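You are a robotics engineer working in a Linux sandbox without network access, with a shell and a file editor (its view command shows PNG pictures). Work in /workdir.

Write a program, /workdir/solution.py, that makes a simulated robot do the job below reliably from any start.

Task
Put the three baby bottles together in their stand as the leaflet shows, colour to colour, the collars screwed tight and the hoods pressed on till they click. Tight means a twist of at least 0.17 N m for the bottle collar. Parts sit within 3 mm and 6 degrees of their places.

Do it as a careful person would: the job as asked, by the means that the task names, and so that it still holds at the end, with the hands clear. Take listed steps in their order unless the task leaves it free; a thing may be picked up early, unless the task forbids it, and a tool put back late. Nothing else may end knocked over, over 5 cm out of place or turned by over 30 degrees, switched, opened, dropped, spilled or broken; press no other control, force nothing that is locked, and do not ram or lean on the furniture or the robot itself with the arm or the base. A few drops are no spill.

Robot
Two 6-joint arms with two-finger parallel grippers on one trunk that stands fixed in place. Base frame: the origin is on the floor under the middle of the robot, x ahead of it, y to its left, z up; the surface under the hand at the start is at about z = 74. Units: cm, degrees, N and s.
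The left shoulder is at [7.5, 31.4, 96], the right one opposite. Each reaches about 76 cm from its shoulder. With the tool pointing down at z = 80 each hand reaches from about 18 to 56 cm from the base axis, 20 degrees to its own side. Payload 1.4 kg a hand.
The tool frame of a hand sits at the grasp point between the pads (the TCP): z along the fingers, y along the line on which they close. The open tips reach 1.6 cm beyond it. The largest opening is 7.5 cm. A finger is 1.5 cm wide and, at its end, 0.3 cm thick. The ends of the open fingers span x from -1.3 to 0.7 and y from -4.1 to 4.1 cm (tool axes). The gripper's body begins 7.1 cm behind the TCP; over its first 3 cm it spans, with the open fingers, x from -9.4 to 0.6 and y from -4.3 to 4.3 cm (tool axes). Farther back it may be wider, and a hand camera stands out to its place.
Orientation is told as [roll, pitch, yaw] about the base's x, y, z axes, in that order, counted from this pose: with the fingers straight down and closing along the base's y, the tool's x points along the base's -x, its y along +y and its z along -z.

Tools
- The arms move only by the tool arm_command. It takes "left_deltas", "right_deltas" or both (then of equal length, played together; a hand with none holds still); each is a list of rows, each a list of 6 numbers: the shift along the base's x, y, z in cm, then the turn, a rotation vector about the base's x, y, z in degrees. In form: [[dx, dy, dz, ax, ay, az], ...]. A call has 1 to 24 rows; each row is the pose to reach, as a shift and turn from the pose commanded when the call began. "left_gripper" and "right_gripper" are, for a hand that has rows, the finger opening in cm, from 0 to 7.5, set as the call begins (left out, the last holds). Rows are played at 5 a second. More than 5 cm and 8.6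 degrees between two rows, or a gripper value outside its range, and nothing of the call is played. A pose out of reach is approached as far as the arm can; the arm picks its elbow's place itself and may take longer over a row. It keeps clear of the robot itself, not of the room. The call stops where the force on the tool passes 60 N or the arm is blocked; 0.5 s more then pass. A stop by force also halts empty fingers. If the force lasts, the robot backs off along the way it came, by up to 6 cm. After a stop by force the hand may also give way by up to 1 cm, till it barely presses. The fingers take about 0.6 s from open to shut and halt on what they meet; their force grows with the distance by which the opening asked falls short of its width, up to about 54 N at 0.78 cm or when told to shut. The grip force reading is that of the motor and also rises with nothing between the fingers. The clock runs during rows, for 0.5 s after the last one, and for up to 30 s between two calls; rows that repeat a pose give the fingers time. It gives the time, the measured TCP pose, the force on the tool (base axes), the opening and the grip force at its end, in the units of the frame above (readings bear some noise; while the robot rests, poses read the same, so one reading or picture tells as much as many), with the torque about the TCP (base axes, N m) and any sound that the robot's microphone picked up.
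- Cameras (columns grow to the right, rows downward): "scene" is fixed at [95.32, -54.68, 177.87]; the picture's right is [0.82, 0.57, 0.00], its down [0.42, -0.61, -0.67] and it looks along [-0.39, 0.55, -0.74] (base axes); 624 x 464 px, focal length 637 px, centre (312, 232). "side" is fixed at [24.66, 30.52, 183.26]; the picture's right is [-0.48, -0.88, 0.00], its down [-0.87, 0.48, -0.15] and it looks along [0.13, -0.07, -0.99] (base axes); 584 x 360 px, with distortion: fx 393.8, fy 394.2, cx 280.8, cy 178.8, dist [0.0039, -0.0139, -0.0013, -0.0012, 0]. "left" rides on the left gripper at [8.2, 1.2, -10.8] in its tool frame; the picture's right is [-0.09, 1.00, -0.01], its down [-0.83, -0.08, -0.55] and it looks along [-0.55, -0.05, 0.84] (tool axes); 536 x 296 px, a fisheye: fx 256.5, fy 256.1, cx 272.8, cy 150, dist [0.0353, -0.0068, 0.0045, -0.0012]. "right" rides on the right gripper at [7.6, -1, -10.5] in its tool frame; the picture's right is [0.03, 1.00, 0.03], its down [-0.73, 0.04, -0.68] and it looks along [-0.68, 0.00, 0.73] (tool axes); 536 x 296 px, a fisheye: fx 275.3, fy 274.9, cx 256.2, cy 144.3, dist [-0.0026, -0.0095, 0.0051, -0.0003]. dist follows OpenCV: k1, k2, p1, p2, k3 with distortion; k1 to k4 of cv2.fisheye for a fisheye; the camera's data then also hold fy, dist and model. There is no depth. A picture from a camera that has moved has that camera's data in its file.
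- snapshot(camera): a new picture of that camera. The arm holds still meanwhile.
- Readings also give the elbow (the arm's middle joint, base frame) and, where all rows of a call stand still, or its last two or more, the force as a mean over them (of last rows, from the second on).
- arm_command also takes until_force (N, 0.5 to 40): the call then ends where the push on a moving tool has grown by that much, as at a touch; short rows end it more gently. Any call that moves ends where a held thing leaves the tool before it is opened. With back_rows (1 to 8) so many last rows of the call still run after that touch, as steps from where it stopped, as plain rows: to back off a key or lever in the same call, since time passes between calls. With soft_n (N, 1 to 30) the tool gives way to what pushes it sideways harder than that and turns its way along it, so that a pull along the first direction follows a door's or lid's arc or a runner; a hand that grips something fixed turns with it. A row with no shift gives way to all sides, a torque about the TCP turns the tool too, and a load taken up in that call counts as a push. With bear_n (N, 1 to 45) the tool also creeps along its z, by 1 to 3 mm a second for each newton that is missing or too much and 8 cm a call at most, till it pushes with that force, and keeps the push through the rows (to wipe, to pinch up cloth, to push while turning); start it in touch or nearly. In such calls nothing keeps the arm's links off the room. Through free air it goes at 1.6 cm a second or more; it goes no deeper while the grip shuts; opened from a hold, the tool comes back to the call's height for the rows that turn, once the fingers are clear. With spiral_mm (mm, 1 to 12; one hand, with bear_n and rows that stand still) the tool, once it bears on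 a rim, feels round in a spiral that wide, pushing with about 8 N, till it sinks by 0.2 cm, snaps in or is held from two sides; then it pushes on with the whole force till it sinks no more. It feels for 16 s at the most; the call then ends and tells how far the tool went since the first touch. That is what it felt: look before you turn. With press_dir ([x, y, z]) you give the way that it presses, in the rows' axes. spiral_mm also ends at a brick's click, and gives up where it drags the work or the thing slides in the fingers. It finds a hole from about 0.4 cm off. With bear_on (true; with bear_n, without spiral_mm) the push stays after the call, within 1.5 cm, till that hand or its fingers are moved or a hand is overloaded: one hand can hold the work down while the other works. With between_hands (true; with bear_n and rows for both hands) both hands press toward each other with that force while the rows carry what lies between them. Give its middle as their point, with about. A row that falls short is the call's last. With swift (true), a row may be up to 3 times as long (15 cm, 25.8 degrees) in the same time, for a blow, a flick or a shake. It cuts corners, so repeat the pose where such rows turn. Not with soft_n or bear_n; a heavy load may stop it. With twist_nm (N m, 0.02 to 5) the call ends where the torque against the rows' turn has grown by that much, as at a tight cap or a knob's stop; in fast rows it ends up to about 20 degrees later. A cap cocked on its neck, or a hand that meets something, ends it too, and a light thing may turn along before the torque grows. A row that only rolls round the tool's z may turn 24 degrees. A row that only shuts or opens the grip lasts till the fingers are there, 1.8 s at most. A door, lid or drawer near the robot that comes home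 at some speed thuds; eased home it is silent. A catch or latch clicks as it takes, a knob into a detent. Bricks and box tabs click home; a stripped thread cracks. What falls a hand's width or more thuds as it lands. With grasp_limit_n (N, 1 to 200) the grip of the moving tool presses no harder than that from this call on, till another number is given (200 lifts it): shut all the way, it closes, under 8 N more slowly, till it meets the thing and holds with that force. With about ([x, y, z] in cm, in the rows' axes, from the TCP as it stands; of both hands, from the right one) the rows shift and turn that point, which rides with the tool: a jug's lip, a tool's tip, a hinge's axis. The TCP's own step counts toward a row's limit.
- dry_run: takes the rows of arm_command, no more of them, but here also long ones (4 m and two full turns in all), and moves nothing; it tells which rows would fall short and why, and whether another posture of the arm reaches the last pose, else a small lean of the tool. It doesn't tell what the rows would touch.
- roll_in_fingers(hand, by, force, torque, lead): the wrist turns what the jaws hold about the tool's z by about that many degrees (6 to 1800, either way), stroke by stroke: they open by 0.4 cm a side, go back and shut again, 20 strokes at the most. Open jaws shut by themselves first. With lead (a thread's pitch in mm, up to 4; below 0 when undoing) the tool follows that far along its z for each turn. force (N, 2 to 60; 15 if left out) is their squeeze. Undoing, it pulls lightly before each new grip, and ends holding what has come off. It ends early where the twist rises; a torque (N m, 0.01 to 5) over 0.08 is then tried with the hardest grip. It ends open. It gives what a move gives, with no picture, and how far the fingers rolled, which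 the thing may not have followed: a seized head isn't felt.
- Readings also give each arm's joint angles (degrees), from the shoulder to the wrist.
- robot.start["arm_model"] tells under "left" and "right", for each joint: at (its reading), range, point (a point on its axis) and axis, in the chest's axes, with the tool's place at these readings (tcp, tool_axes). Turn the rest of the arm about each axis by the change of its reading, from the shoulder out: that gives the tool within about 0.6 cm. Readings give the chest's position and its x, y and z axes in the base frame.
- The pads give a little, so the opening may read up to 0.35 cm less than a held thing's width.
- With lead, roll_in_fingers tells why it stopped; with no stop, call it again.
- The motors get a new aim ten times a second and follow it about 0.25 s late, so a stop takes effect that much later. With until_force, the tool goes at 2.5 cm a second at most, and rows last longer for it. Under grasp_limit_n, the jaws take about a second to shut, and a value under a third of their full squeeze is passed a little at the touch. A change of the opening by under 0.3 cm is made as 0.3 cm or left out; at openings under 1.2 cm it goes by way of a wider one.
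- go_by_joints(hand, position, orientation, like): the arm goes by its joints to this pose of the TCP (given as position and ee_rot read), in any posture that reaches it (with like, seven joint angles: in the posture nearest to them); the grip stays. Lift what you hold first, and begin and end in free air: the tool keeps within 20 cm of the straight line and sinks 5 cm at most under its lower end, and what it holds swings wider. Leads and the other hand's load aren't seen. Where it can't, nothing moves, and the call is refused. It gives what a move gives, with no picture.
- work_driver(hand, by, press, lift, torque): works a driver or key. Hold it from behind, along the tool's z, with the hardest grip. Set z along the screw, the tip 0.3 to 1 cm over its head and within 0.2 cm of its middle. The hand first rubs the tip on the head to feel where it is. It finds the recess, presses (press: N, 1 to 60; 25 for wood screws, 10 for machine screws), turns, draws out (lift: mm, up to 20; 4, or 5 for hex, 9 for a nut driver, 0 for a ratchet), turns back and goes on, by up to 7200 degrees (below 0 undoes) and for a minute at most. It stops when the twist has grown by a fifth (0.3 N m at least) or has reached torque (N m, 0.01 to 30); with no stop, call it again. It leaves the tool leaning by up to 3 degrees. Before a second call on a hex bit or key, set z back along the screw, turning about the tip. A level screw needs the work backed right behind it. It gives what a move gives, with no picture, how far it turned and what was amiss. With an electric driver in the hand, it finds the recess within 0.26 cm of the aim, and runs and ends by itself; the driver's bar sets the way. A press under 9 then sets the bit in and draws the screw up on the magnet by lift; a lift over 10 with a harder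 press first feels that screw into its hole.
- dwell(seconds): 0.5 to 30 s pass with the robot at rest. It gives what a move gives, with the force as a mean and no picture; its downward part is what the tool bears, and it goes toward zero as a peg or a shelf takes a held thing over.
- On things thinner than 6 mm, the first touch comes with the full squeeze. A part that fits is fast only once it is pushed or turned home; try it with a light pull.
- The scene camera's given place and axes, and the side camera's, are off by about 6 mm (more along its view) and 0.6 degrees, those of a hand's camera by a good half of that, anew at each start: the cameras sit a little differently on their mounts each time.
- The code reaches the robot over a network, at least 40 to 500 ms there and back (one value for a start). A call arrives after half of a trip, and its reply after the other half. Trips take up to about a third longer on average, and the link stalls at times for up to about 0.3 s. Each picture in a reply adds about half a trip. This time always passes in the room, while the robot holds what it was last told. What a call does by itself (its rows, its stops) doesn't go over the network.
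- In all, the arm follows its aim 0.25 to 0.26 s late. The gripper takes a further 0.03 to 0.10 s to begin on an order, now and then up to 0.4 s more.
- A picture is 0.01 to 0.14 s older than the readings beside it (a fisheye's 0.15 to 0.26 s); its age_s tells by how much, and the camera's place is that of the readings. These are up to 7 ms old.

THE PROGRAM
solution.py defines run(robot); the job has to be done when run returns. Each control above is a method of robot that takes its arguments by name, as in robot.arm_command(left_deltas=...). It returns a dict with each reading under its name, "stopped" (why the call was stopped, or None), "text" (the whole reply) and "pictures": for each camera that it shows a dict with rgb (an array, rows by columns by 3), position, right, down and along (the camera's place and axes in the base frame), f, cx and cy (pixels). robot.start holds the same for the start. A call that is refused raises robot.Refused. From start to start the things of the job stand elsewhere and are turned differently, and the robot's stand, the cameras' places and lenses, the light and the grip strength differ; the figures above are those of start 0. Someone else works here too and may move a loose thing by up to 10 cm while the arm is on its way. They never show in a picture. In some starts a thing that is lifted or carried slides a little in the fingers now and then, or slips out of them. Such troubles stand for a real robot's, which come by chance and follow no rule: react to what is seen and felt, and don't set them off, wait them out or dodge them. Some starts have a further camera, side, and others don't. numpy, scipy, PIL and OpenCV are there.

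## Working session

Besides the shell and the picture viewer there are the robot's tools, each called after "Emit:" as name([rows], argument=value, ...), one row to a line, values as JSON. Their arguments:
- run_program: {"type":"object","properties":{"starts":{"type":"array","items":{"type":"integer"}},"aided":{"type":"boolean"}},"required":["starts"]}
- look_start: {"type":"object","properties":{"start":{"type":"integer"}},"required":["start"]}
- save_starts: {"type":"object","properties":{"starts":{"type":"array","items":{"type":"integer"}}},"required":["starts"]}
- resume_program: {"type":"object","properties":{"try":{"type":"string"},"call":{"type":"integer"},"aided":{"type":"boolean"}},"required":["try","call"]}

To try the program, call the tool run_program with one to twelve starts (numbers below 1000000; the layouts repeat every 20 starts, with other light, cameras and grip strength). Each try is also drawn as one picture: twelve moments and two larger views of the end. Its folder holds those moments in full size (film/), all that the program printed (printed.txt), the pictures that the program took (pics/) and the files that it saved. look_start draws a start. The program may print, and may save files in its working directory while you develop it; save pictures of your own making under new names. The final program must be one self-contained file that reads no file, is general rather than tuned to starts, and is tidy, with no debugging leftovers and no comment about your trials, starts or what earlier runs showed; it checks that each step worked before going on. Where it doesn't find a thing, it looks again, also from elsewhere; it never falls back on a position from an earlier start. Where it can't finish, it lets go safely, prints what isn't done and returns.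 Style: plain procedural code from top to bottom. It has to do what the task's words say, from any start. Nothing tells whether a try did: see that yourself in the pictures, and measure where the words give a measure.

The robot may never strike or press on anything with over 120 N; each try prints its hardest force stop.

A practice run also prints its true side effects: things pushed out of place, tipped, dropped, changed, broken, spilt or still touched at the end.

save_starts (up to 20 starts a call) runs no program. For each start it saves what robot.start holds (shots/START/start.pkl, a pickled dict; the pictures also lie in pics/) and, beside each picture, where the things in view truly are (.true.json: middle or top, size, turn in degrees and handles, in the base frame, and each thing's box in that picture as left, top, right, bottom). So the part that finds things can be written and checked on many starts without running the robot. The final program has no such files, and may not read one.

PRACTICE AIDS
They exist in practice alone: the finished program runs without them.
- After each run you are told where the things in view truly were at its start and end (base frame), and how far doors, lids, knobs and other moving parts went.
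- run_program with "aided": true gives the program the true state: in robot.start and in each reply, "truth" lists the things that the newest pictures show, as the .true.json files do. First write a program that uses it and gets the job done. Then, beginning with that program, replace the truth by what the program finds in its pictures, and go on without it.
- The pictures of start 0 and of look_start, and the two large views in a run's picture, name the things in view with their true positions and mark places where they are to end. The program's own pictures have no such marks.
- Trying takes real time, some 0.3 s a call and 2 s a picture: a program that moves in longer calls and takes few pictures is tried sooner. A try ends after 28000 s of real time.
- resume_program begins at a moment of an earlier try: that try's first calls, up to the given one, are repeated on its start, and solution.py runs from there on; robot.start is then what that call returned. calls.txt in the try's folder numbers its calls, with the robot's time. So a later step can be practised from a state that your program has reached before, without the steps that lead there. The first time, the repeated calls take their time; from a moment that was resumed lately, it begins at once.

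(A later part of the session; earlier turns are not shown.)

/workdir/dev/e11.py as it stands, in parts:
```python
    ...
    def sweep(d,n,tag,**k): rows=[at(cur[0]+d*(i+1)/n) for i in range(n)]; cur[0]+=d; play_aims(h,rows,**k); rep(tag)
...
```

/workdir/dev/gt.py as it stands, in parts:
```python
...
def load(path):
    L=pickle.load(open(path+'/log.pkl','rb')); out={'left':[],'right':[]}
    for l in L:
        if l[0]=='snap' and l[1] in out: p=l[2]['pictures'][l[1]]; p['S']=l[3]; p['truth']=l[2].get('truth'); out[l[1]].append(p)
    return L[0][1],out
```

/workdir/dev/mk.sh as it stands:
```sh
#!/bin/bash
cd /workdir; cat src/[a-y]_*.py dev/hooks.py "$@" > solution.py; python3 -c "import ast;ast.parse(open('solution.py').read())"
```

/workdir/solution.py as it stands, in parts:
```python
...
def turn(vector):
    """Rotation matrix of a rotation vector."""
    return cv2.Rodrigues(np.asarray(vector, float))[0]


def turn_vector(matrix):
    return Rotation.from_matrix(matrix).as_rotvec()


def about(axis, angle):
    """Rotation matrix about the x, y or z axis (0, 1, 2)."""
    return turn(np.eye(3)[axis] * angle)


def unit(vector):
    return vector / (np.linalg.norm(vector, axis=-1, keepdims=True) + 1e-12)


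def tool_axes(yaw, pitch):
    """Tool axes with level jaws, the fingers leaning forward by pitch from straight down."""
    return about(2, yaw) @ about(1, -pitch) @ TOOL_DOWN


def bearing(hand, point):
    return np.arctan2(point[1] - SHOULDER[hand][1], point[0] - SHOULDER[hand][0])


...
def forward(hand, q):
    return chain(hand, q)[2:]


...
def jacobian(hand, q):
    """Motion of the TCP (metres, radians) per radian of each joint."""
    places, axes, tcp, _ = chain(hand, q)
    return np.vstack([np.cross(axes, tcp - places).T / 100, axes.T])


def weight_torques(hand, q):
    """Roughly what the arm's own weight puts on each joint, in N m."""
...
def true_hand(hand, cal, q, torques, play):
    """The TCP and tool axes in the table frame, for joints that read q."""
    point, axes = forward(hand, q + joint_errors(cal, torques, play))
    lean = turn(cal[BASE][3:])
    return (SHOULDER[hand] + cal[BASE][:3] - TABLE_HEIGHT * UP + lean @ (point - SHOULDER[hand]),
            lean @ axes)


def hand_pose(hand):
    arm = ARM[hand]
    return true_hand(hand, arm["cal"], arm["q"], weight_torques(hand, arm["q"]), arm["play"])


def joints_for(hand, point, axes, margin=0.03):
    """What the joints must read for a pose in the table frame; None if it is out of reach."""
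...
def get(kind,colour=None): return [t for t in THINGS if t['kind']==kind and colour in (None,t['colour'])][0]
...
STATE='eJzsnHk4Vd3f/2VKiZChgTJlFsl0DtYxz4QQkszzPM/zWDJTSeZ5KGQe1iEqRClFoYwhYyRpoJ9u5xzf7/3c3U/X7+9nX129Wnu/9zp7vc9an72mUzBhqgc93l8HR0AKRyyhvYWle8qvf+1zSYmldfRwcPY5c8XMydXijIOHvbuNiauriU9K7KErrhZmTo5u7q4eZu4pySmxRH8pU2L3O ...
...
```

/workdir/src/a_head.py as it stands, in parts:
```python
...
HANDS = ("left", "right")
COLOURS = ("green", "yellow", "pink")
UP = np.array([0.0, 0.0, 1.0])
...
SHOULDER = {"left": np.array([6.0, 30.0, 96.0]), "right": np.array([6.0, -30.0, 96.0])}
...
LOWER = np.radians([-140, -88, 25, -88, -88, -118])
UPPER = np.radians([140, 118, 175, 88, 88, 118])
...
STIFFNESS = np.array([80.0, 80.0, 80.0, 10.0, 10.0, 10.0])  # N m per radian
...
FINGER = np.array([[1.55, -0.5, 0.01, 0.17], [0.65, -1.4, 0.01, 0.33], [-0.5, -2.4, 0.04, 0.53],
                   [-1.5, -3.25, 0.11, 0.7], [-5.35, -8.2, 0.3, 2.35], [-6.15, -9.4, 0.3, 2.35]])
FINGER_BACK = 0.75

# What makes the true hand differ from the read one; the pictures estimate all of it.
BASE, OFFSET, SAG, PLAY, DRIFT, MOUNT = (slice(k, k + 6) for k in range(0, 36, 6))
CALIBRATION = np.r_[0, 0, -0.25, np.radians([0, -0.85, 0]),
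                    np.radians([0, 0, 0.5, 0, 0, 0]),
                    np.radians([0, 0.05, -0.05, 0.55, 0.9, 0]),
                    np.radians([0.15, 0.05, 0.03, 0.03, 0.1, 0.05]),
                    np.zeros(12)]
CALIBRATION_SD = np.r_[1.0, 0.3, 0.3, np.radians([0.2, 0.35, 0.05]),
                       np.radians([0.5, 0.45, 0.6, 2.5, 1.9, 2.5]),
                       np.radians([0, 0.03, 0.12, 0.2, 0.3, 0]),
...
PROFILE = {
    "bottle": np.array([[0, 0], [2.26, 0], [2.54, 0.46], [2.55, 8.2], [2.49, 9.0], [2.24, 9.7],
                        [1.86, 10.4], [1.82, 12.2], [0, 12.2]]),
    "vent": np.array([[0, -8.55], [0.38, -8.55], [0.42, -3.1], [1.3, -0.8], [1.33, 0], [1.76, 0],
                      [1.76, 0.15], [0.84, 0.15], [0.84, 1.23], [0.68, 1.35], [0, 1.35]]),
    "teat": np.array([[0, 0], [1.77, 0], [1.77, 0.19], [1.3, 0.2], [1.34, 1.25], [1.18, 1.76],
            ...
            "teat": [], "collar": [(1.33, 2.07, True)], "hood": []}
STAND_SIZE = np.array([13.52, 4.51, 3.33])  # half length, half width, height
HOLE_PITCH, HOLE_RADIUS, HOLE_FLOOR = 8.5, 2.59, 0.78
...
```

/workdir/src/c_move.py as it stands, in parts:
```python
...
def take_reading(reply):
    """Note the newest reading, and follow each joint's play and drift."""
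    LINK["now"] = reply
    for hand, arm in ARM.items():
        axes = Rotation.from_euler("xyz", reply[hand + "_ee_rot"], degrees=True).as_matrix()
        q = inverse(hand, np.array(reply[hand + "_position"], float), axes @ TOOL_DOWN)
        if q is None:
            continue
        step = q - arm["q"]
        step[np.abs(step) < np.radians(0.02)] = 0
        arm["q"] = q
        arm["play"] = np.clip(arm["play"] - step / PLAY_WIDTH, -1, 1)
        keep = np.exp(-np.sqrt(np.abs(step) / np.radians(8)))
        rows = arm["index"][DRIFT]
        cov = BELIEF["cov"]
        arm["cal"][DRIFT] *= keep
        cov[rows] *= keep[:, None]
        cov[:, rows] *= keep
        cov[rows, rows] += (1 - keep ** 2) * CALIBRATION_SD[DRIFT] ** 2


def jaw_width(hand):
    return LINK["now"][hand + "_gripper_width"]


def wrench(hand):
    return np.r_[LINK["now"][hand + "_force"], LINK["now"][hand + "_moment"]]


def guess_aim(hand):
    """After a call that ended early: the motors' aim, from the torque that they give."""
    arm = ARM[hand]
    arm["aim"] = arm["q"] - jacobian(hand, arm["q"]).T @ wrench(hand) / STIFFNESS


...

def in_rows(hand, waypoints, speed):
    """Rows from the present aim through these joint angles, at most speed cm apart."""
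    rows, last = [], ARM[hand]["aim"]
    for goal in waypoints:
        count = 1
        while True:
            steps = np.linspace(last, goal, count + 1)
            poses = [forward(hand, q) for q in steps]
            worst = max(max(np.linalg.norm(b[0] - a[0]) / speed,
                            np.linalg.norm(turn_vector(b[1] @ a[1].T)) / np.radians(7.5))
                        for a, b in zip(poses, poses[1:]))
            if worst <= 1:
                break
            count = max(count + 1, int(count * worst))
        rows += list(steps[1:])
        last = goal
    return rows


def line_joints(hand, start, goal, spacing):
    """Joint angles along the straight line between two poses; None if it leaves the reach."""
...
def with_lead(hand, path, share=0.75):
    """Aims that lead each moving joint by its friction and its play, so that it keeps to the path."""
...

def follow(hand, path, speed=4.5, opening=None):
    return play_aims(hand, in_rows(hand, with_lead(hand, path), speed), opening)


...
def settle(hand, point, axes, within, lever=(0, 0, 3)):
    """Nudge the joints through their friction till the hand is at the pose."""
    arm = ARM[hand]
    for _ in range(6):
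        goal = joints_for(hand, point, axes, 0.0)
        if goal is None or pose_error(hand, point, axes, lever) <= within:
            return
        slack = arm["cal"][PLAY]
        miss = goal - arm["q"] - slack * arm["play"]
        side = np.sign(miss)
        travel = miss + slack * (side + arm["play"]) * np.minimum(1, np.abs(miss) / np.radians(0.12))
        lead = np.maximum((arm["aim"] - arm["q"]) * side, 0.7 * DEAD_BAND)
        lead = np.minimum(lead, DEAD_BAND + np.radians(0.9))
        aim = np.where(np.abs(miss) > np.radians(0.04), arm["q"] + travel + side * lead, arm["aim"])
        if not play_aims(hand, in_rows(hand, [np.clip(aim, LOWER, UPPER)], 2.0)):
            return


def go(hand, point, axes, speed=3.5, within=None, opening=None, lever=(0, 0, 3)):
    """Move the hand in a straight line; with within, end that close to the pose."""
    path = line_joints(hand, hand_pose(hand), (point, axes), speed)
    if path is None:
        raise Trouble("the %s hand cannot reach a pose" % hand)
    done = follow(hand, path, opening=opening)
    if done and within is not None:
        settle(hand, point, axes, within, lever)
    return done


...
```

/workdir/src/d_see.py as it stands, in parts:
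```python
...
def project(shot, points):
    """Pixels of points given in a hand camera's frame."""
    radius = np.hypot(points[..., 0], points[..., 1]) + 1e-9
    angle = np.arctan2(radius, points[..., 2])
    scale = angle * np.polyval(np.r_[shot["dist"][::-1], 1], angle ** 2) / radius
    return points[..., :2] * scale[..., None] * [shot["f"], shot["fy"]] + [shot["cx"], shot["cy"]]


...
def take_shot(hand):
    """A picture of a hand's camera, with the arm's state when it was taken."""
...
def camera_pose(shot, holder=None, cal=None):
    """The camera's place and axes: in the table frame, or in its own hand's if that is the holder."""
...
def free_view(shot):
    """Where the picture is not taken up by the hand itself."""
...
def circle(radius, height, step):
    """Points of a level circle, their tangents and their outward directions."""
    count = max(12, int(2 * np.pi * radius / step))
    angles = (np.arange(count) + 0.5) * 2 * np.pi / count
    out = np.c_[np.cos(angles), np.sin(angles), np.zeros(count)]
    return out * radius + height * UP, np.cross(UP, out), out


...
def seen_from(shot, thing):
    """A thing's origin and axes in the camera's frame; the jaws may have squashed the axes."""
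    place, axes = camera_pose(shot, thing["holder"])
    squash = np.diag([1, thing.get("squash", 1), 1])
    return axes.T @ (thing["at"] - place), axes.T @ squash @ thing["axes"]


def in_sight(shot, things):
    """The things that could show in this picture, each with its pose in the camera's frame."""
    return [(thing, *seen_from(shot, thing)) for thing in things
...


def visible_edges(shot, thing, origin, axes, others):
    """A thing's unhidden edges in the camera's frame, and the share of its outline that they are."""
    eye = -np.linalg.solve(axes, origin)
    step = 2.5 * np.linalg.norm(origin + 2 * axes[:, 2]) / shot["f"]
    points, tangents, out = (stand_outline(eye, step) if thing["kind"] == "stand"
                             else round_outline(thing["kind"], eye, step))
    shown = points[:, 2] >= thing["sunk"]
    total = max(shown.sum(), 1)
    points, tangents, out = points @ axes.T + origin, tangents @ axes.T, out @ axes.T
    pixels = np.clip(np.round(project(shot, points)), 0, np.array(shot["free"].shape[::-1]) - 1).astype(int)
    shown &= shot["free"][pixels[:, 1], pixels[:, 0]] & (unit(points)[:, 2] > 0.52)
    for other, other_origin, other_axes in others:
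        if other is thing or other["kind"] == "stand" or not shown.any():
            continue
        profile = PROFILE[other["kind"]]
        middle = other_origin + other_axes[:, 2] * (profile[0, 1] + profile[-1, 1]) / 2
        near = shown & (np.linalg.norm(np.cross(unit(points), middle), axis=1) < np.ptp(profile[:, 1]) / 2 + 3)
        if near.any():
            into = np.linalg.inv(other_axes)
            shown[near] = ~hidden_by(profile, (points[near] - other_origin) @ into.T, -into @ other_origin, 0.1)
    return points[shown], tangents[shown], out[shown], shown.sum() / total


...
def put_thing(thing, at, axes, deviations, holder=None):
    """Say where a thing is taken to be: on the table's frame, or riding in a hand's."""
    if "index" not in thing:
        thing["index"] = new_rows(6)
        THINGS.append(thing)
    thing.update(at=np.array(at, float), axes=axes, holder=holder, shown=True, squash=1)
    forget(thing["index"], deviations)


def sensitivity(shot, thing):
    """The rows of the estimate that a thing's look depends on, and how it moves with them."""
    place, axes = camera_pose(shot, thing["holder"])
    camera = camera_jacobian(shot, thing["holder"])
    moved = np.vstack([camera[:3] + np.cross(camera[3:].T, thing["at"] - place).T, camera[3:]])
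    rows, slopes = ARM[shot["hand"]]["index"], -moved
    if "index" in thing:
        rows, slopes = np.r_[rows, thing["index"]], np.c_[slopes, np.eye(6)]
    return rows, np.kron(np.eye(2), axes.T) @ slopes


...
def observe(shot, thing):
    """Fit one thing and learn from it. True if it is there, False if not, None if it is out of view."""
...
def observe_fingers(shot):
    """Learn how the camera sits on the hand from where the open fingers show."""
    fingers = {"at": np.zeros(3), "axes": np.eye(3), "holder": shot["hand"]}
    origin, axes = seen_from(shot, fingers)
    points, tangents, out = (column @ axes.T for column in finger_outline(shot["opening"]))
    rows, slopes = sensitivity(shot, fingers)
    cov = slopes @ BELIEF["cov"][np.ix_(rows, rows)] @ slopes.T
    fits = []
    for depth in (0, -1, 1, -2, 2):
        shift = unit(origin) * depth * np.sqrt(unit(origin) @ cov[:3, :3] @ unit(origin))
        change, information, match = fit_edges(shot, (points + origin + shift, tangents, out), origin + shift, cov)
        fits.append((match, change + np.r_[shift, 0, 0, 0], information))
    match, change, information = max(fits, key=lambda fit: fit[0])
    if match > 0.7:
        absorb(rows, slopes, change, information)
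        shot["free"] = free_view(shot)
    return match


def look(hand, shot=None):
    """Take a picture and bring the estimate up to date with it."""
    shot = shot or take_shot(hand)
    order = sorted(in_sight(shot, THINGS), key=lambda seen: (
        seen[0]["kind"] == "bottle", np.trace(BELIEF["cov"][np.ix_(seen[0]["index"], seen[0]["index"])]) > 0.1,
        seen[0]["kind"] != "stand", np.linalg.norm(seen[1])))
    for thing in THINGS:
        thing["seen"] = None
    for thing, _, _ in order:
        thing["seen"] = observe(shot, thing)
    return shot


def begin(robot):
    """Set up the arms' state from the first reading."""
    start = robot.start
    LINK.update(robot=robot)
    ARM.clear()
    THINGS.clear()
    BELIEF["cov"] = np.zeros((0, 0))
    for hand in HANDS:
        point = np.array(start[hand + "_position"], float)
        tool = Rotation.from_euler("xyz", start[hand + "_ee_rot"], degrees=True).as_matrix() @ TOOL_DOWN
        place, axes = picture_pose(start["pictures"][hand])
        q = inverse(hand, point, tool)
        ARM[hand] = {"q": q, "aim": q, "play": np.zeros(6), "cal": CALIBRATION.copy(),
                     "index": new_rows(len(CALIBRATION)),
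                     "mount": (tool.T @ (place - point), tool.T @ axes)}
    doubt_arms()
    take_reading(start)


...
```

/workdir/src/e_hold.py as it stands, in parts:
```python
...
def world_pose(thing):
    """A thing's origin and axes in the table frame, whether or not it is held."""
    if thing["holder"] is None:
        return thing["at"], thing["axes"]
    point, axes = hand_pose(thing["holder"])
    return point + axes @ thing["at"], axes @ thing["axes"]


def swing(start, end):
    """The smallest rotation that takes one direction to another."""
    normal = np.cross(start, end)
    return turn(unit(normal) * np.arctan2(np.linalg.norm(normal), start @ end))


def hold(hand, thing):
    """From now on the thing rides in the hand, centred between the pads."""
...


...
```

View /workdir/tmp/m.jpg

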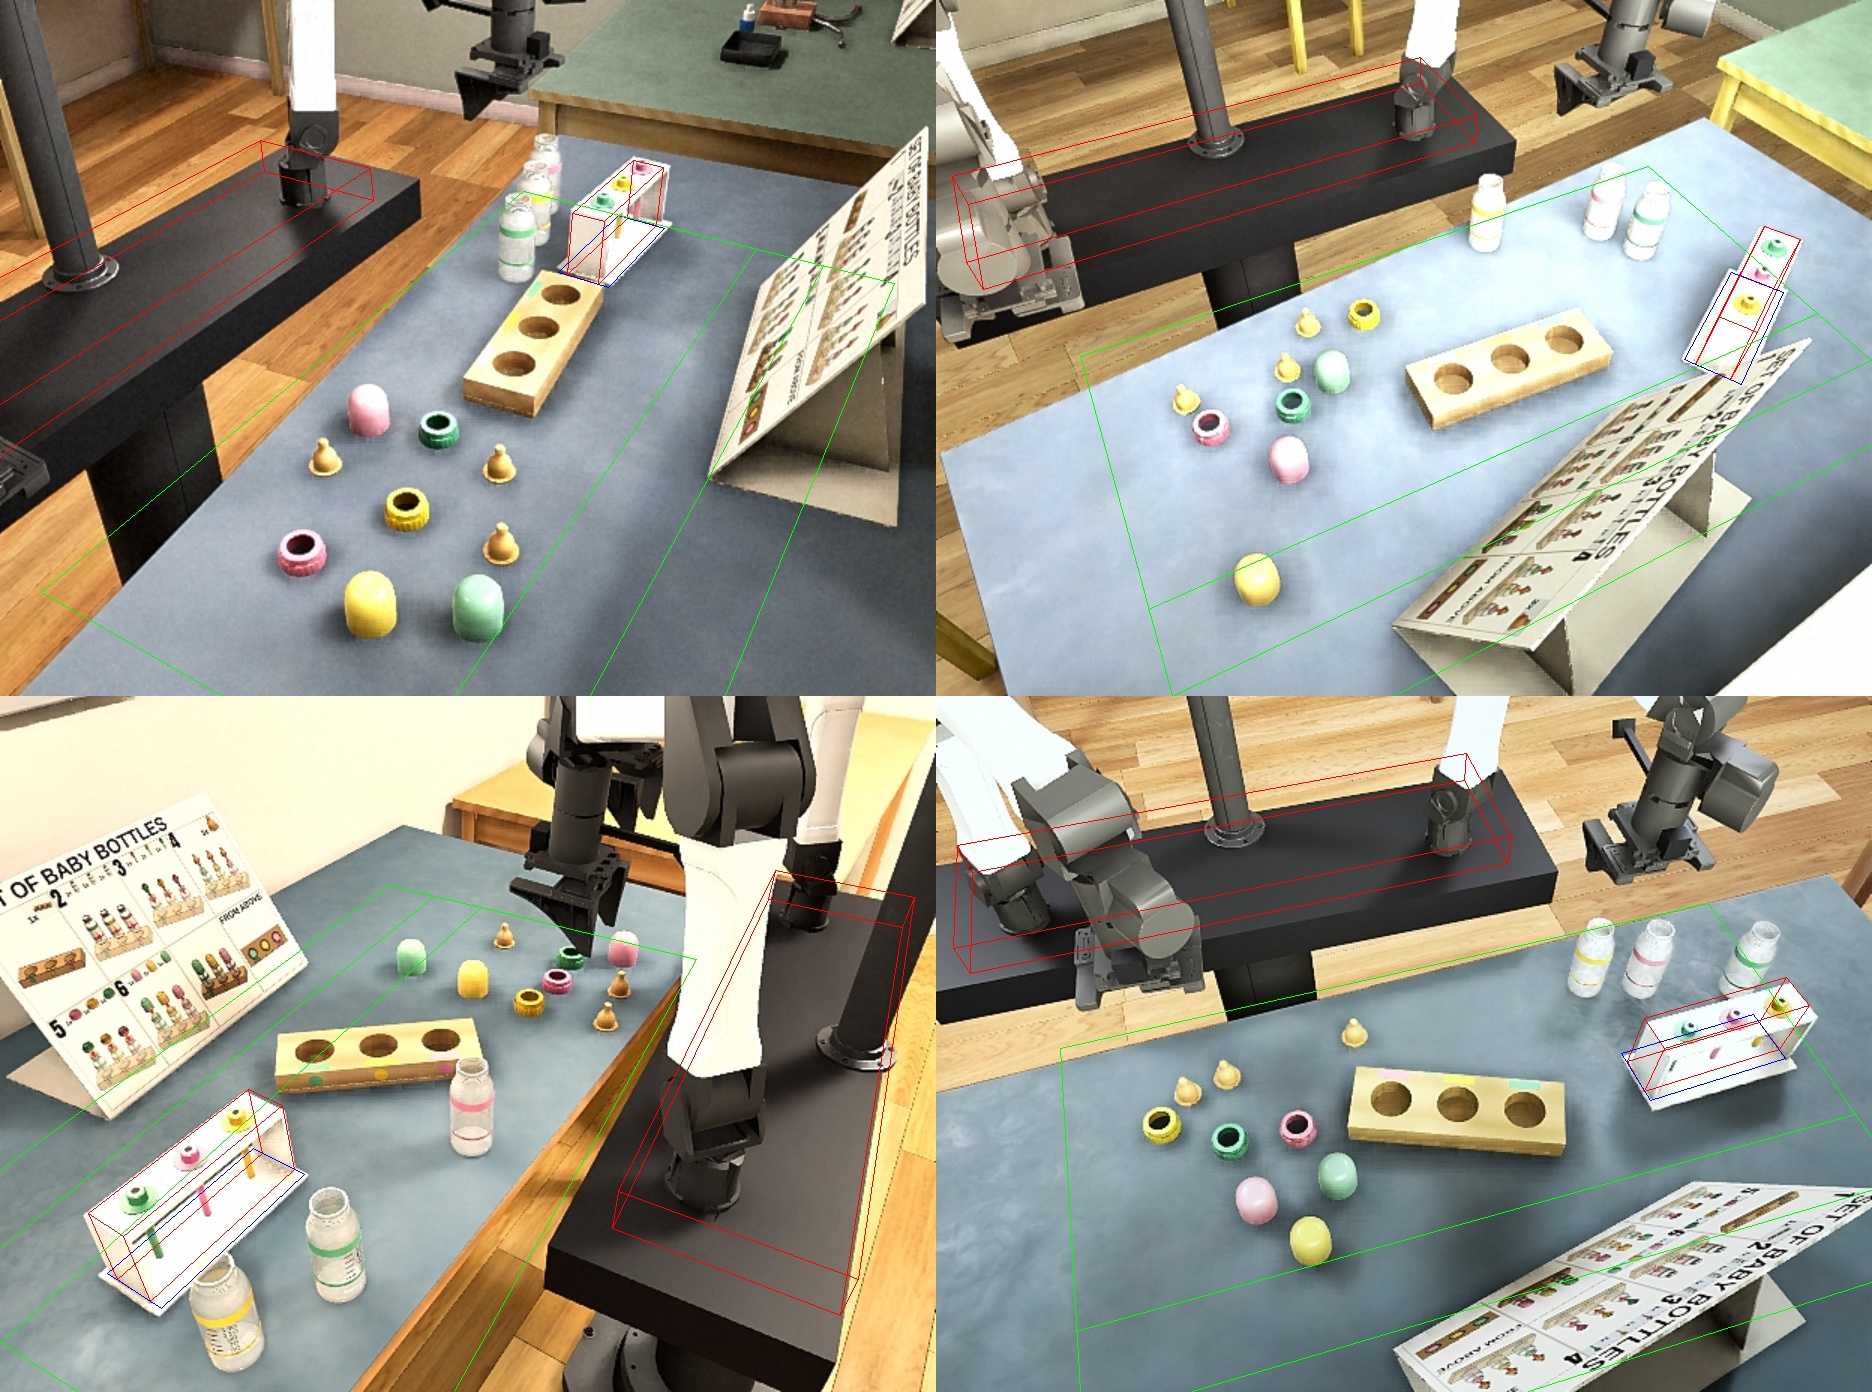

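```bash
cd /workdir && df -h . | tail -1 && cp -r src tmp/src_v1 && python3 - <<'EOF'
s=open('src/a_head.py').read()
old=s[s.index('STAND_SIZE ='):]
new='''# The parts as stacks of cylinders (radius, bottom, top), for keeping clear of them.
SOLID = {"bottle": [(2.55, 0, 9.7), (1.9, 0, 12.2)], "vent": [(1.76, -0.8, 0.15), (0.84, -8.55, 1.35)],
         "teat": [(1.77, 0, 0.2), (1.34, 0, 1.9), (0.7, 0, 3.8)], "collar": [(2.28, 0, 2.1)],
         "hood": [(2.31, 0, 4.8)]}
STAND_SIZE = np.array([13.52, 4.51, 3.33])  # half length, half width, height
RACK_SIZE = np.array([11.0, 2.6, 10.0])
HOLE_PITCH, HOLE_RADIUS = 8.5, 2.59

# The leaflet's order, and each part's height once it is in its place.
SEAT = {"bottle": 0.78, "vent": 13.0, "teat": 13.17, "collar": 11.62, "hood": 12.95}
# The heights over its place at which a part is lined up on its way down; at the last it is let go.
WAY_DOWN = {"bottle": (4.2, 3.1, 0.1), "vent": (9.8, 9.1, 3.6, 0.15), "teat": (3.0, 1.6, 0.9, 0.1),
            "collar": (6.6, 5.7, 2.0, 0.5), "hood": (5.2, 4.4, 1.3, 0.3)}
# Per kind: the fingertips' height on the part, the opening that it reads there,
# the opening to come with, the opening to ask for, and the squeeze in N.
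GRIP = {"bottle": (7.0, 4.9, 7.5, 0, 25), "vent": (0.35, 1.55, 4.0, 0, 25), "teat": (0.6, 2.66, 4.5, 2.35, 3),
        "collar": (0.3, 4.45, 6.2, 0, 200), "hood": (1.2, 4.52, 6.4, 0, 15)}
SOFT = ("teat", "hood")
TIGHT = 0.5  # N m as the wrist reads it, friction included; well over what the collar needs

# The link to the robot with its newest reading, each arm's state, the things on the table,
# the fixed boxes to keep clear of, the parts in each hole, and the covariance of all estimates.
LINK = {}
ARM = {}
THINGS = []
BOXES = {}
STACKS = {}
BELIEF = {}


class Trouble(Exception):
    """A step could not be done."""

'''
s=s.replace(old,new)
s=s.replace('''FINGER_BACK = 0.75
''','''FINGER_BACK = 0.75
PAD = np.array([-0.1, 0.0, 0.8])  # where a held part's axis crosses the pads, in the tool frame
BEAM = (np.array([-12, -42, 8.5]), np.array([16, 42, 15.5]))  # corners of what the arms stand on

# High poses, as swivel (degrees), distance from the shoulder, pitch and twist (degrees).
PARK = {"left": (35, 26, 5, 0), "right": (-25, 26, 5, 0)}
SURVEY = {"left": [(55, 26, 5, 0), (25, 24, 2, -15), (28, 36, 22, 10), (-12, 34, 22, -10),
                   (-10, 24, 2, 15), (-45, 26, 5, -10), (-45, 38, 24, 10)],
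          "right": [(10, 22, -3, 10), (12, 34, 16, -10), (38, 36, 18, 10), (38, 22, -3, -15),
                    (58, 30, 5, 5), (55, 38, 20, -15)]}
''')
open('src/a_head.py','w').write(s)

s=open('src/c_move.py').read()
old=s[s.index('def guess_aim'):s.index('def in_rows')]
new='''def anchor(hand):
    """After a call that ended early: make the motors aim at the very pose that they read."""
    now, robot = LINK["now"], LINK["robot"]
    ARM[hand]["aim"] = ARM[hand]["q"]
    try:
        take_reading(robot.go_by_joints(hand=hand, position=now[hand + "_position"],
                                        orientation=now[hand + "_ee_rot"], like=now[hand + "_joint angles"]))
    except robot.Refused:
        pass


def play_aims(hand, aims, opening=None, **options):
    """Send the motors' aim through these joint angles, one row each."""
    arm = ARM[hand]
    for first in range(0, len(aims), 24):
        part = aims[first:first + 24]
        point, axes = forward(hand, arm["aim"])
        rows = []
        for aim in part:
            row_point, row_axes = forward(hand, aim)
            rows.append(np.r_[row_point - point, np.degrees(turn_vector(row_axes @ axes.T))].tolist())
        order = {hand + "_deltas": rows, **options}
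        if opening is not None:
            order[hand + "_gripper"] = float(opening)
        reply = LINK["robot"].arm_command(**order)
        take_reading(reply)
        arm["aim"] = np.array(part[-1])
        if reply["stopped"] or any("out of reach" in key for key in reply):
            for each in HANDS:
                anchor(each)
            raise Trouble(reply["stopped"] or "the %s arm fell short of a pose" % hand)


'''
s=s.replace(old,new)
old=s[s.index('def in_rows'):s.index('        count = 1\n')]
new='''def in_rows(hand, waypoints, speed, start=None):
    """Rows from the present aim, or from start, through these joint angles, at most speed cm apart."""
    rows, last = [], ARM[hand]["aim"] if start is None else start
    for goal in waypoints:
'''
s=s.replace(old,new)
s=s.replace('''    LINK["now"] = reply
''','''    LINK["now"] = reply
    LINK["clicks"] += any(sound in str(reply.get("heard")) for sound in ("snap", "click"))
''')
s=s.replace('''def follow(hand, path, speed=4.5, opening=None):
    return play_aims(hand, in_rows(hand, with_lead(hand, path), speed), opening)''','''def follow(hand, path, opening=None):
    play_aims(hand, in_rows(hand, with_lead(hand, path), 4.8), opening)''')
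s=s.replace('''        if not play_aims(hand, in_rows(hand, [np.clip(aim, LOWER, UPPER)], 2.0)):
            return
''','''        play_aims(hand, in_rows(hand, [np.clip(aim, LOWER, UPPER)], 2.0))
''')
old=s[s.index('    done = follow(hand'):]
new='''    follow(hand, path, opening)
    if within is not None:
        settle(hand, point, axes, within, lever)


def rise(hand, height):
    point, axes = hand_pose(hand)
    go(hand, point + height * UP, axes, speed=1.5)


def set_jaws(hand, opening, force=200, rows=5):
    play_aims(hand, [ARM[hand]["aim"]] * rows, opening, grasp_limit_n=force)


def bearing_down(hand, q, force):
    """The aim that makes the hand at q push down with this force."""
    return q - jacobian(hand, q)[2] * force / STIFFNESS


def press(hand, force):
    """Push down where the hand is; a force of zero lets the arm relax."""
    play_aims(hand, in_rows(hand, [bearing_down(hand, ARM[hand]["q"], force)], 0.8))

'''
s=s.replace(old,new)
open('src/c_move.py','w').write(s)

s=open('src/d_see.py').read()
s=s.replace('''    squash = np.diag([1, thing.get("squash", 1), 1])
    return axes.T @ (thing["at"] - place), axes.T @ squash @ thing["axes"]
''','''    squashed = thing["holder"] and thing["kind"] in SOFT
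    squash = min(1, shot["opening"] / GRIP[thing["kind"]][1]) if squashed else 1
    return axes.T @ (thing["at"] - place), axes.T @ np.diag([1, max(squash, 0.6), 1]) @ thing["axes"]
''')
s=s.replace('''    shown = points[:, 2] >= thing["sunk"]
''','''    hung = thing["kind"] == "vent" and not thing["holder"] and thing["at"][2] > 5
    shown = points[:, 2] >= (0 if hung else -np.inf)
''')
s=s.replace('''    for other, other_origin, other_axes in others:
''','''    shown &= ~behind_boxes(shot, points)
    for other, other_origin, other_axes in others:
''')
s=s.replace('''def visible_edges(''','''def behind_boxes(shot, points):
    """Which points, in the camera's frame, the stand or the rack hides."""
    place, axes = camera_pose(shot)
    hidden = np.zeros(len(points), bool)
    for origin, box_axes, low, high in BOXES.values():
        eye, towards = (place - origin) @ box_axes, points @ axes.T @ box_axes + 1e-9
        crossings = np.sort([(low + 0.5 - eye) / towards, (high - 0.5 - eye) / towards], axis=0)
        hidden |= np.maximum(crossings[0].max(1), 0) < np.minimum(crossings[1].min(1), 1)
    return hidden


def visible_edges(''')
s=s.replace("holder=holder, shown=True, squash=1)","holder=holder, shown=True)")
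s=s.replace('''def sensitivity(''','''def loosen(things, pivot, deviations):
    """Allow for these things having shifted, and turned about the pivot, as one."""
    rows = np.concatenate([thing["index"] for thing in things])
    motion = np.vstack([np.block([[np.eye(3), np.cross(np.eye(3), thing["at"] - pivot).T],
                                  [np.zeros((3, 3)), np.eye(3)]]) for thing in things]) * deviations
    BELIEF["cov"][np.ix_(rows, rows)] += motion @ motion.T


def sensitivity(''')
s=s.replace('''        thing["seen"] = observe(shot, thing)
    return shot''','''        thing["seen"] = observe(shot, thing)
        if thing["kind"] == "stand":
            BOXES["stand"] = (thing["at"], thing["axes"], STAND_SIZE * [-1, -1, 0], STAND_SIZE)
    return shot''')
s=s.replace('''    LINK.update(robot=robot)
    ARM.clear()
    THINGS.clear()
''','''    for state in (LINK, ARM, THINGS, BOXES, STACKS):
        state.clear()
    LINK.update(robot=robot, clicks=0)
    STACKS.update({colour: [] for colour in COLOURS})
''')
s=s.replace("        shot[\"free\"] = free_view(shot)\n    return match\n","        shot[\"free\"] = free_view(shot)\n")
open('src/d_see.py','w').write(s)
EOF
rm src/e_hold.py
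cat > src/f_plan.py <<'EOF'

# ================================================================ keeping clear

def world_pose(thing):
    """A thing's origin and axes in the table frame, whether or not it is held."""
    if thing["holder"] is None:
        return thing["at"], thing["axes"]
    point, axes = hand_pose(thing["holder"])
    return point + axes @ thing["at"], axes @ thing["axes"]


def held_by(hand):
    return [thing for thing in THINGS if thing["holder"] == hand]


def hand_points(hand, opening):
    """Points all over the fingers, the gripper's body and the camera, in the tool frame."""
    depths = np.array([1.55, 0.8, 0, -0.8, -1.6, -2.6, -3.7, -4.9, -6.15])
    sections = zip(depths, *(np.interp(-depths, -FINGER[:, 0], FINGER[:, k]) for k in (1, 2, 3)))
    fingers = [[x, side * (opening / 2 + y), z] for z, far, *faces in sections
               for x in np.linspace(far, FINGER_BACK, int(3 - 0.6 * far)) for y in faces for side in (-1, 1)]
    body = itertools.product(np.linspace(-9.4, FINGER_BACK, 7), np.linspace(-4.5, 4.5, 7), [-7])
    wrist = itertools.product(np.linspace(-9.4, FINGER_BACK, 5), (-5.5, -2, 2, 5.5), (-9.5, -12))
    camera = ARM[hand]["mount"][0] + list(itertools.product((-4, -1.5, 1.7), (-1.7, 1.7), (-2, 1.2)))
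    return np.vstack([fingers, list(body), list(wrist), camera])


def load_points(hand):
    """Points all over what the hand holds, in the tool frame."""
    rings = [thing["at"] + circle(radius, height, 9)[0] @ thing["axes"].T
             for thing in held_by(hand) for radius, bottom, top in SOLID[thing["kind"]]
             for height in np.arange(bottom, top, 2.0)]
    return np.vstack(rings + [np.zeros((0, 3))])


def obstacle_boxes(hand):
    """The boxes that a hand has to keep out of, the other hand among them."""
    other = HANDS[1 - HANDS.index(hand)]
    pose, camera = hand_pose(other), ARM[other]["mount"][0]
    return [*BOXES.values(), (np.zeros(3), np.eye(3), *BEAM), (*pose, camera - 2, camera + 2),
            (*pose, np.array([-9.4, -6, -22]), np.array([FINGER_BACK, 6, -4])),
            (*pose, np.array([-5, -4.8, -4]), np.array([FINGER_BACK, 4.8, FINGER[0, 0]]))]


def distances(hand, cloud, ignore=()):
    """How far points in the table frame are from the boxes and from the parts that the hand doesn't hold."""
    least = np.full(cloud.shape[:-1], np.inf)
    for origin, axes, low, high in obstacle_boxes(hand):
        local = (cloud - origin) @ axes
        least = np.minimum(least, np.maximum(low - local, local - high).max(-1))
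    for thing in THINGS:
        if (thing["shown"] and thing["kind"] in SOLID and thing["holder"] != hand
                and not any(thing is other for other in ignore)):
            origin, axes = world_pose(thing)
            x, y, z = np.moveaxis((cloud - origin) @ axes, -1, 0)
            for radius, bottom, top in SOLID[thing["kind"]]:
                least = np.minimum(least, np.max([np.hypot(x, y) - radius, bottom - z, z - top], axis=0))
    return least


def room(hand, poses, points, ignore=()):
    """For each pose, the least gap around points that ride on the hand.

    The fingertips may come closer to what lies below them than the rest may.
    """
    cloud = np.array([point + points @ axes.T for point, axes in poses])
    cloud[..., 2] += np.clip(points[:, 2] - 0.4, 0, 1.1) * (points[:, 2] <= FINGER[0, 0])
    return np.minimum(distances(hand, cloud, ignore), cloud[..., 2]).min(1)


def raised(hand, pose, height):
    """The pose lifted to a height, and drawn toward the shoulder as far as the reach demands."""
    point, axes = np.r_[pose[0][:2], max(pose[0][2], height)], pose[1]
    inward = unit((SHOULDER[hand] - point) * [1, 1, 0])
    for pull in range(0, 22, 2):
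        if joints_for(hand, point + pull * inward, axes) is not None:
            return point + pull * inward, axes
    return pose


def travel(hand, point, axes, opening=None):
    """Go to a pose in free air by the lowest way that keeps clear of everything."""
    arm, start, goal = ARM[hand], hand_pose(hand), (point, axes)
    points = np.vstack([hand_points(hand, max(opening or 0, jaw_width(hand))), load_points(hand)])
    ways = []
    for height in (0, 9, 13, 17, 20, 23, 26, 29, 32):
        first, last = raised(hand, start, height), raised(hand, goal, height)
        up, down = line_joints(hand, start, first, 3.0), line_joints(hand, last, goal, 3.0)
        over = joints_for(hand, *last)
        if down is None or over is None:
            continue
        up = up or [arm["q"]]
        path = up + in_rows(hand, [over], 4.0, up[-1]) + down
        poses = [true_hand(hand, arm["cal"], q, weight_torques(hand, q), 0.0)
                 for q in [arm["q"]] + in_rows(hand, path, 1.5, arm["q"])]
        gaps = room(hand, poses, points)
        track = np.array([pose[0][:2] for pose in poses])
        wanted = np.min([gaps[end] - 0.2 + 0.4 * np.linalg.norm(track - track[end], axis=1)
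                         for end in (0, -1)], axis=0)
        ways.append(((gaps - np.minimum(wanted, 1.8)).min(), path))
        if ways[-1][0] >= 0:
            break
    spare, path = max(ways, key=lambda way: way[0], default=(-np.inf, None))
    if spare < -1.0:
        raise Trouble("the %s hand has no clear way" % hand)
    follow(hand, path, opening)


def high_pose(hand, swivel, reach, pitch, twist):
    point = SHOULDER[hand] * [1, 1, 0] + about(2, np.radians(swivel)) @ [reach, 0, min(24 + pitch / 2, 27)]
    return point, tool_axes(*np.radians([swivel + twist, pitch]))


def park(hand):
    """Take a hand out of the other one's way."""
    point, axes = high_pose(hand, *PARK[hand])
    if np.linalg.norm(hand_pose(hand)[0] - point) > 4:
        travel(hand, point, axes)


# ================================================================ choosing poses

def swing(start, end):
    """The smallest rotation that takes one direction to another."""
    normal = np.cross(start, end)
    return turn(unit(normal) * np.arctan2(np.linalg.norm(normal), start @ end))


def hand_yaw(hand):
    axes = hand_pose(hand)[1]
    return np.arctan2(-axes[0, 1], axes[1, 1])


def grasp_pose(thing, yaw, pitch):
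    """The hand's pose that has the fingertips at their height on a part."""
    axes, along = tool_axes(yaw, pitch), thing["axes"][:, 2]
    corners = np.array([[x, 0, FINGER[0, 0]] for x in (FINGER[0, 1], FINGER_BACK)])
    drop = -((corners - PAD) @ axes.T @ along).min()
    return thing["at"] + (GRIP[thing["kind"]][0] + drop) * along - axes @ PAD, axes


def grip_of(thing, pose):
    """How a thing that stands free would sit in a hand at this pose."""
    return {"kind": thing["kind"], "at": (thing["at"] - pose[0]) @ pose[1], "axes": pose[1].T @ thing["axes"]}


def grip_pitch(grip):
    """The hand's pitch that has the held part upright."""
    return np.arctan2(-grip["axes"][0, 2], -grip["axes"][2, 2])


def carry_pose(grip, at, yaw):
    """The hand's pose that has the held part upright at this place."""
    axes = tool_axes(yaw, grip_pitch(grip))
    axes = swing(axes @ grip["axes"][:, 2], UP) @ axes
    return at - axes @ grip["at"], axes


def pose_cost(hand, pose, lift, points, ignore):
    """How awkward it is to work at a pose and rise from it; infinite if it can't be done."""
    joints = [joints_for(hand, pose[0] + height * UP, pose[1], 0.1) for height in (0, lift)]
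    if any(q is None for q in joints):
        return np.inf
    gap = room(hand, [pose], points, ignore)[0]
    if gap < 0.3:
        return np.inf
    stretch = max(0, np.radians(55) - min(q[2] for q in joints))
    return abs(joints[0][4]) + abs(joints[0][5]) + 30 * stretch ** 2 + 4 * max(0, 1.3 - gap)


def yaw_costs(hand, grip, at, lift, ignore=()):
    """The hand's yaws around a place, and the cost of having the held part there at each."""
    yaws = bearing(hand, at) + np.radians(np.arange(-105, 106, 15))
    points = hand_points(hand, GRIP[grip["kind"]][2])
    return yaws, np.array([pose_cost(hand, carry_pose(grip, at, yaw), lift, points, ignore) for yaw in yaws])


def widest_sweep(yaws, costs):
    """The ends of the longest unbroken run of easy yaws."""
    runs = [[yaw for yaw, _ in run] for easy, run in
            itertools.groupby(zip(yaws, costs), lambda pair: pair[1] < min(costs.min() + 1.3, 99)) if easy]
    best = max(runs, key=len, default=[0])
    return best[0], best[-1]


def grasps(hand, thing, most_pitch):
    """The ways to take a thing: for each pitch the cost, the best yaw and that pitch."""
    points = hand_points(hand, GRIP[thing["kind"]][2])
    yaws = bearing(hand, thing["at"]) + np.radians(np.arange(-105, 106, 15))
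    found = []
    for pitch in np.radians(np.arange(6, most_pitch + 1, 4)):
        cost, yaw = min((pose_cost(hand, grasp_pose(thing, yaw, pitch), lift_height(thing), points, [thing]), yaw)
                        for yaw in yaws)
        if cost < np.inf:
            found.append((cost + 5 * abs(pitch - np.radians(10)), yaw, pitch))
    return found


def lift_height(thing):
    """How far the hand goes straight down to take a thing, and straight up with it."""
    return {"bottle": 6.5, "vent": 9.8, "teat": 4.5, "collar": 3.5, "hood": 5.0}[thing["kind"]]

EOF
cat > src/g_work.py <<'EOF'

# ================================================================ taking and setting down

def name(thing):
    return "the %s %s" % (thing["colour"], thing["kind"])


def seat(colour, kind):
    """Where a part belongs: over the hole of that colour, in line with the parts already there."""
    stand = next(thing for thing in THINGS if thing["kind"] == "stand")
    hole = stand["at"] + stand["axes"][:, 0] * stand["holes"][colour]
    below = [thing for thing in STACKS[colour] if not thing["holder"] and thing["kind"] != kind]
    tops = [thing["at"] + thing["axes"][:, 2] * (SEAT["vent"] - SEAT[thing["kind"]]) for thing in below]
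    centre = hole if not tops else np.mean(tops[1:], axis=0) if kind == "collar" else tops[-1]
    return np.r_[centre[:2], SEAT[kind]]


def restack(colour):
    """Take the parts of a hole to stand upright in it again, wherever its play has left them."""
    stack = STACKS[colour]
    STACKS[colour] = []
    hole = seat(colour, "bottle")
    STACKS[colour] = stack
    for thing in stack:
        put_thing(thing, np.r_[hole[:2], SEAT[thing["kind"]]], np.eye(3), [0.05, 0.05, 0.05, 0.008, 0.008, 0])
    loosen(stack, hole, [0.13, 0.13, 0.02, 0.004, 0.004, 0])


def take_hold(hand, thing, yaw, pitch):
    """From close by: put the open jaws around a part and shut them on it."""
    _, width, _, opening, force = GRIP[thing["kind"]]
    go(hand, *grasp_pose(thing, yaw, pitch), speed=1.5)
    look(hand)
    if thing["seen"] is False:
        raise Trouble("%s is not between the jaws" % name(thing))
    settle(hand, *grasp_pose(thing, yaw, pitch), 0.13, PAD)
    set_jaws(hand, opening, force, rows=8)
    if abs(jaw_width(hand) - width) > (0.9 if thing["kind"] in SOFT else 0.45):
        raise Trouble("the jaws did not shut on %s" % name(thing))
    grip = grip_of(thing, hand_pose(hand))
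    along = grip["axes"][:, 2]
    put_thing(thing, grip["at"] * [1, 0, 1], swing(along, unit(along * [1, 0, 1])) @ grip["axes"],
              [0.1, 0.08, 0.1, 0.012, 0.02, 0.012], hand)
    check_hold(hand, thing)


def check_hold(hand, thing):
    """Look at what the hand holds, and find it anew if it has slid in the fingers."""
    usual = thing.get("usual", 0)
    shot = look(hand)
    if not thing["seen"] or thing["match"] < usual - 0.12:
        for _ in range(2):
            loosen(held_by(hand), PAD, [0.3, 0.03, 0.3, 0.02, 0.1, 0.02])
            thing["seen"] = observe(shot, thing)
    if not thing["seen"]:
        raise Trouble("%s is not in the jaws as it was" % name(thing))
    thing["usual"] = thing["match"]


def pick(hand, thing, yaw, pitch):
    park(HANDS[1 - HANDS.index(hand)])
    over = lift_height(thing) * UP
    point, axes = grasp_pose(thing, yaw, pitch)
    travel(hand, point + over, axes, GRIP[thing["kind"]][2])
    look(hand)
    if not thing["seen"]:
        raise Trouble("%s is not where it was" % name(thing))
    point, axes = grasp_pose(thing, yaw, pitch)
    settle(hand, point + over, axes, 0.3, PAD)
    thing["usual"] = 0
    take_hold(hand, thing, yaw, pitch)
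    go(hand, point + over, axes, speed=1.5)
    check_hold(hand, thing)


def put_down(hand, thing):
    """Stand the held part on a free spot of the table that the left hand reaches with ease."""
    spots = np.array([[x, y, 0.0] for x in range(29, 48, 2) for y in range(-16, 32, 2)])
    free = distances(hand, spots + UP)
    costs = (np.maximum(np.linalg.norm((spots - SHOULDER["left"])[:, :2], axis=1) - 44, 0) / 3
             + np.maximum(7 - free, 0) + np.linalg.norm(spots - world_pose(thing)[0], axis=1) / 30)
    choices = []
    for k in [k for k in np.argsort(costs) if free[k] > 3.8][:30]:
        yaws, hand_costs = yaw_costs(hand, thing, spots[k], lift_height(thing))
        choices.append((costs[k] + hand_costs.min(), k, yaws[hand_costs.argmin()]))
    cost, k, yaw = min(choices, default=(np.inf, 0, 0))
    if cost == np.inf:
        raise Trouble("there is no free spot for %s" % name(thing))
    travel(hand, *carry_pose(thing, spots[k] + 2.5 * UP, yaw))
    check_hold(hand, thing)
    go(hand, *carry_pose(thing, spots[k], yaw), speed=1.0)
    at = world_pose(thing)[0]
    set_jaws(hand, GRIP[thing["kind"]][2])
    put_thing(thing, at * [1, 1, 0], np.eye(3), [0.2, 0.2, 0.01, 0.002, 0.002, 0])
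    rise(hand, lift_height(thing))
    look(hand)


def fetch(thing, colour):
    """Get a part into the left hand, in a grip with which it can go to its place."""
    kind = thing["kind"]
    for _ in range(3):
        choices = []
        for cost, yaw, pitch in grasps("left", thing, MOST_PITCH[kind]):
            grip = grip_of(thing, grasp_pose(thing, yaw, pitch))
            yaws, costs = yaw_costs("left", grip, seat(colour, kind), WAY_DOWN[kind][0], STACKS[colour] + [thing])
            if kind == "collar":
                cost += 3 * max(0, 1.6 - np.ptp(widest_sweep(yaws, costs)))
            choices.append((cost + costs.min(), yaw, pitch))
        cost, yaw, pitch = min(choices, default=(np.inf, 0, 0))
        if cost < np.inf:
            return pick("left", thing, yaw, pitch)
        choices = [(*grasp, hand) for hand in HANDS for grasp in grasps(hand, thing, 54)]
        if not choices:
            break
        _, yaw, pitch, hand = min(choices)
        pick(hand, thing, yaw, pitch)
        put_down(hand, thing)
    raise Trouble("%s cannot be brought within reach" % name(thing))


MOST_PITCH = {"bottle": 54, "vent": 58, "teat": 30, "collar": 34, "hood": 38}


def lower(thing, colour):
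    """Carry the left hand's part over its place and bring it down, lining it up on the way."""
    kind = thing["kind"]
    first, *steps, last = WAY_DOWN[kind]
    yaws, costs = yaw_costs("left", thing, seat(colour, kind), first, STACKS[colour])
    if costs.min() == np.inf:
        raise Trouble("%s cannot go to its place in this grip" % name(thing))
    yaw = yaws[costs.argmin()]
    travel("left", *carry_pose(thing, seat(colour, kind) + first * UP, yaw))
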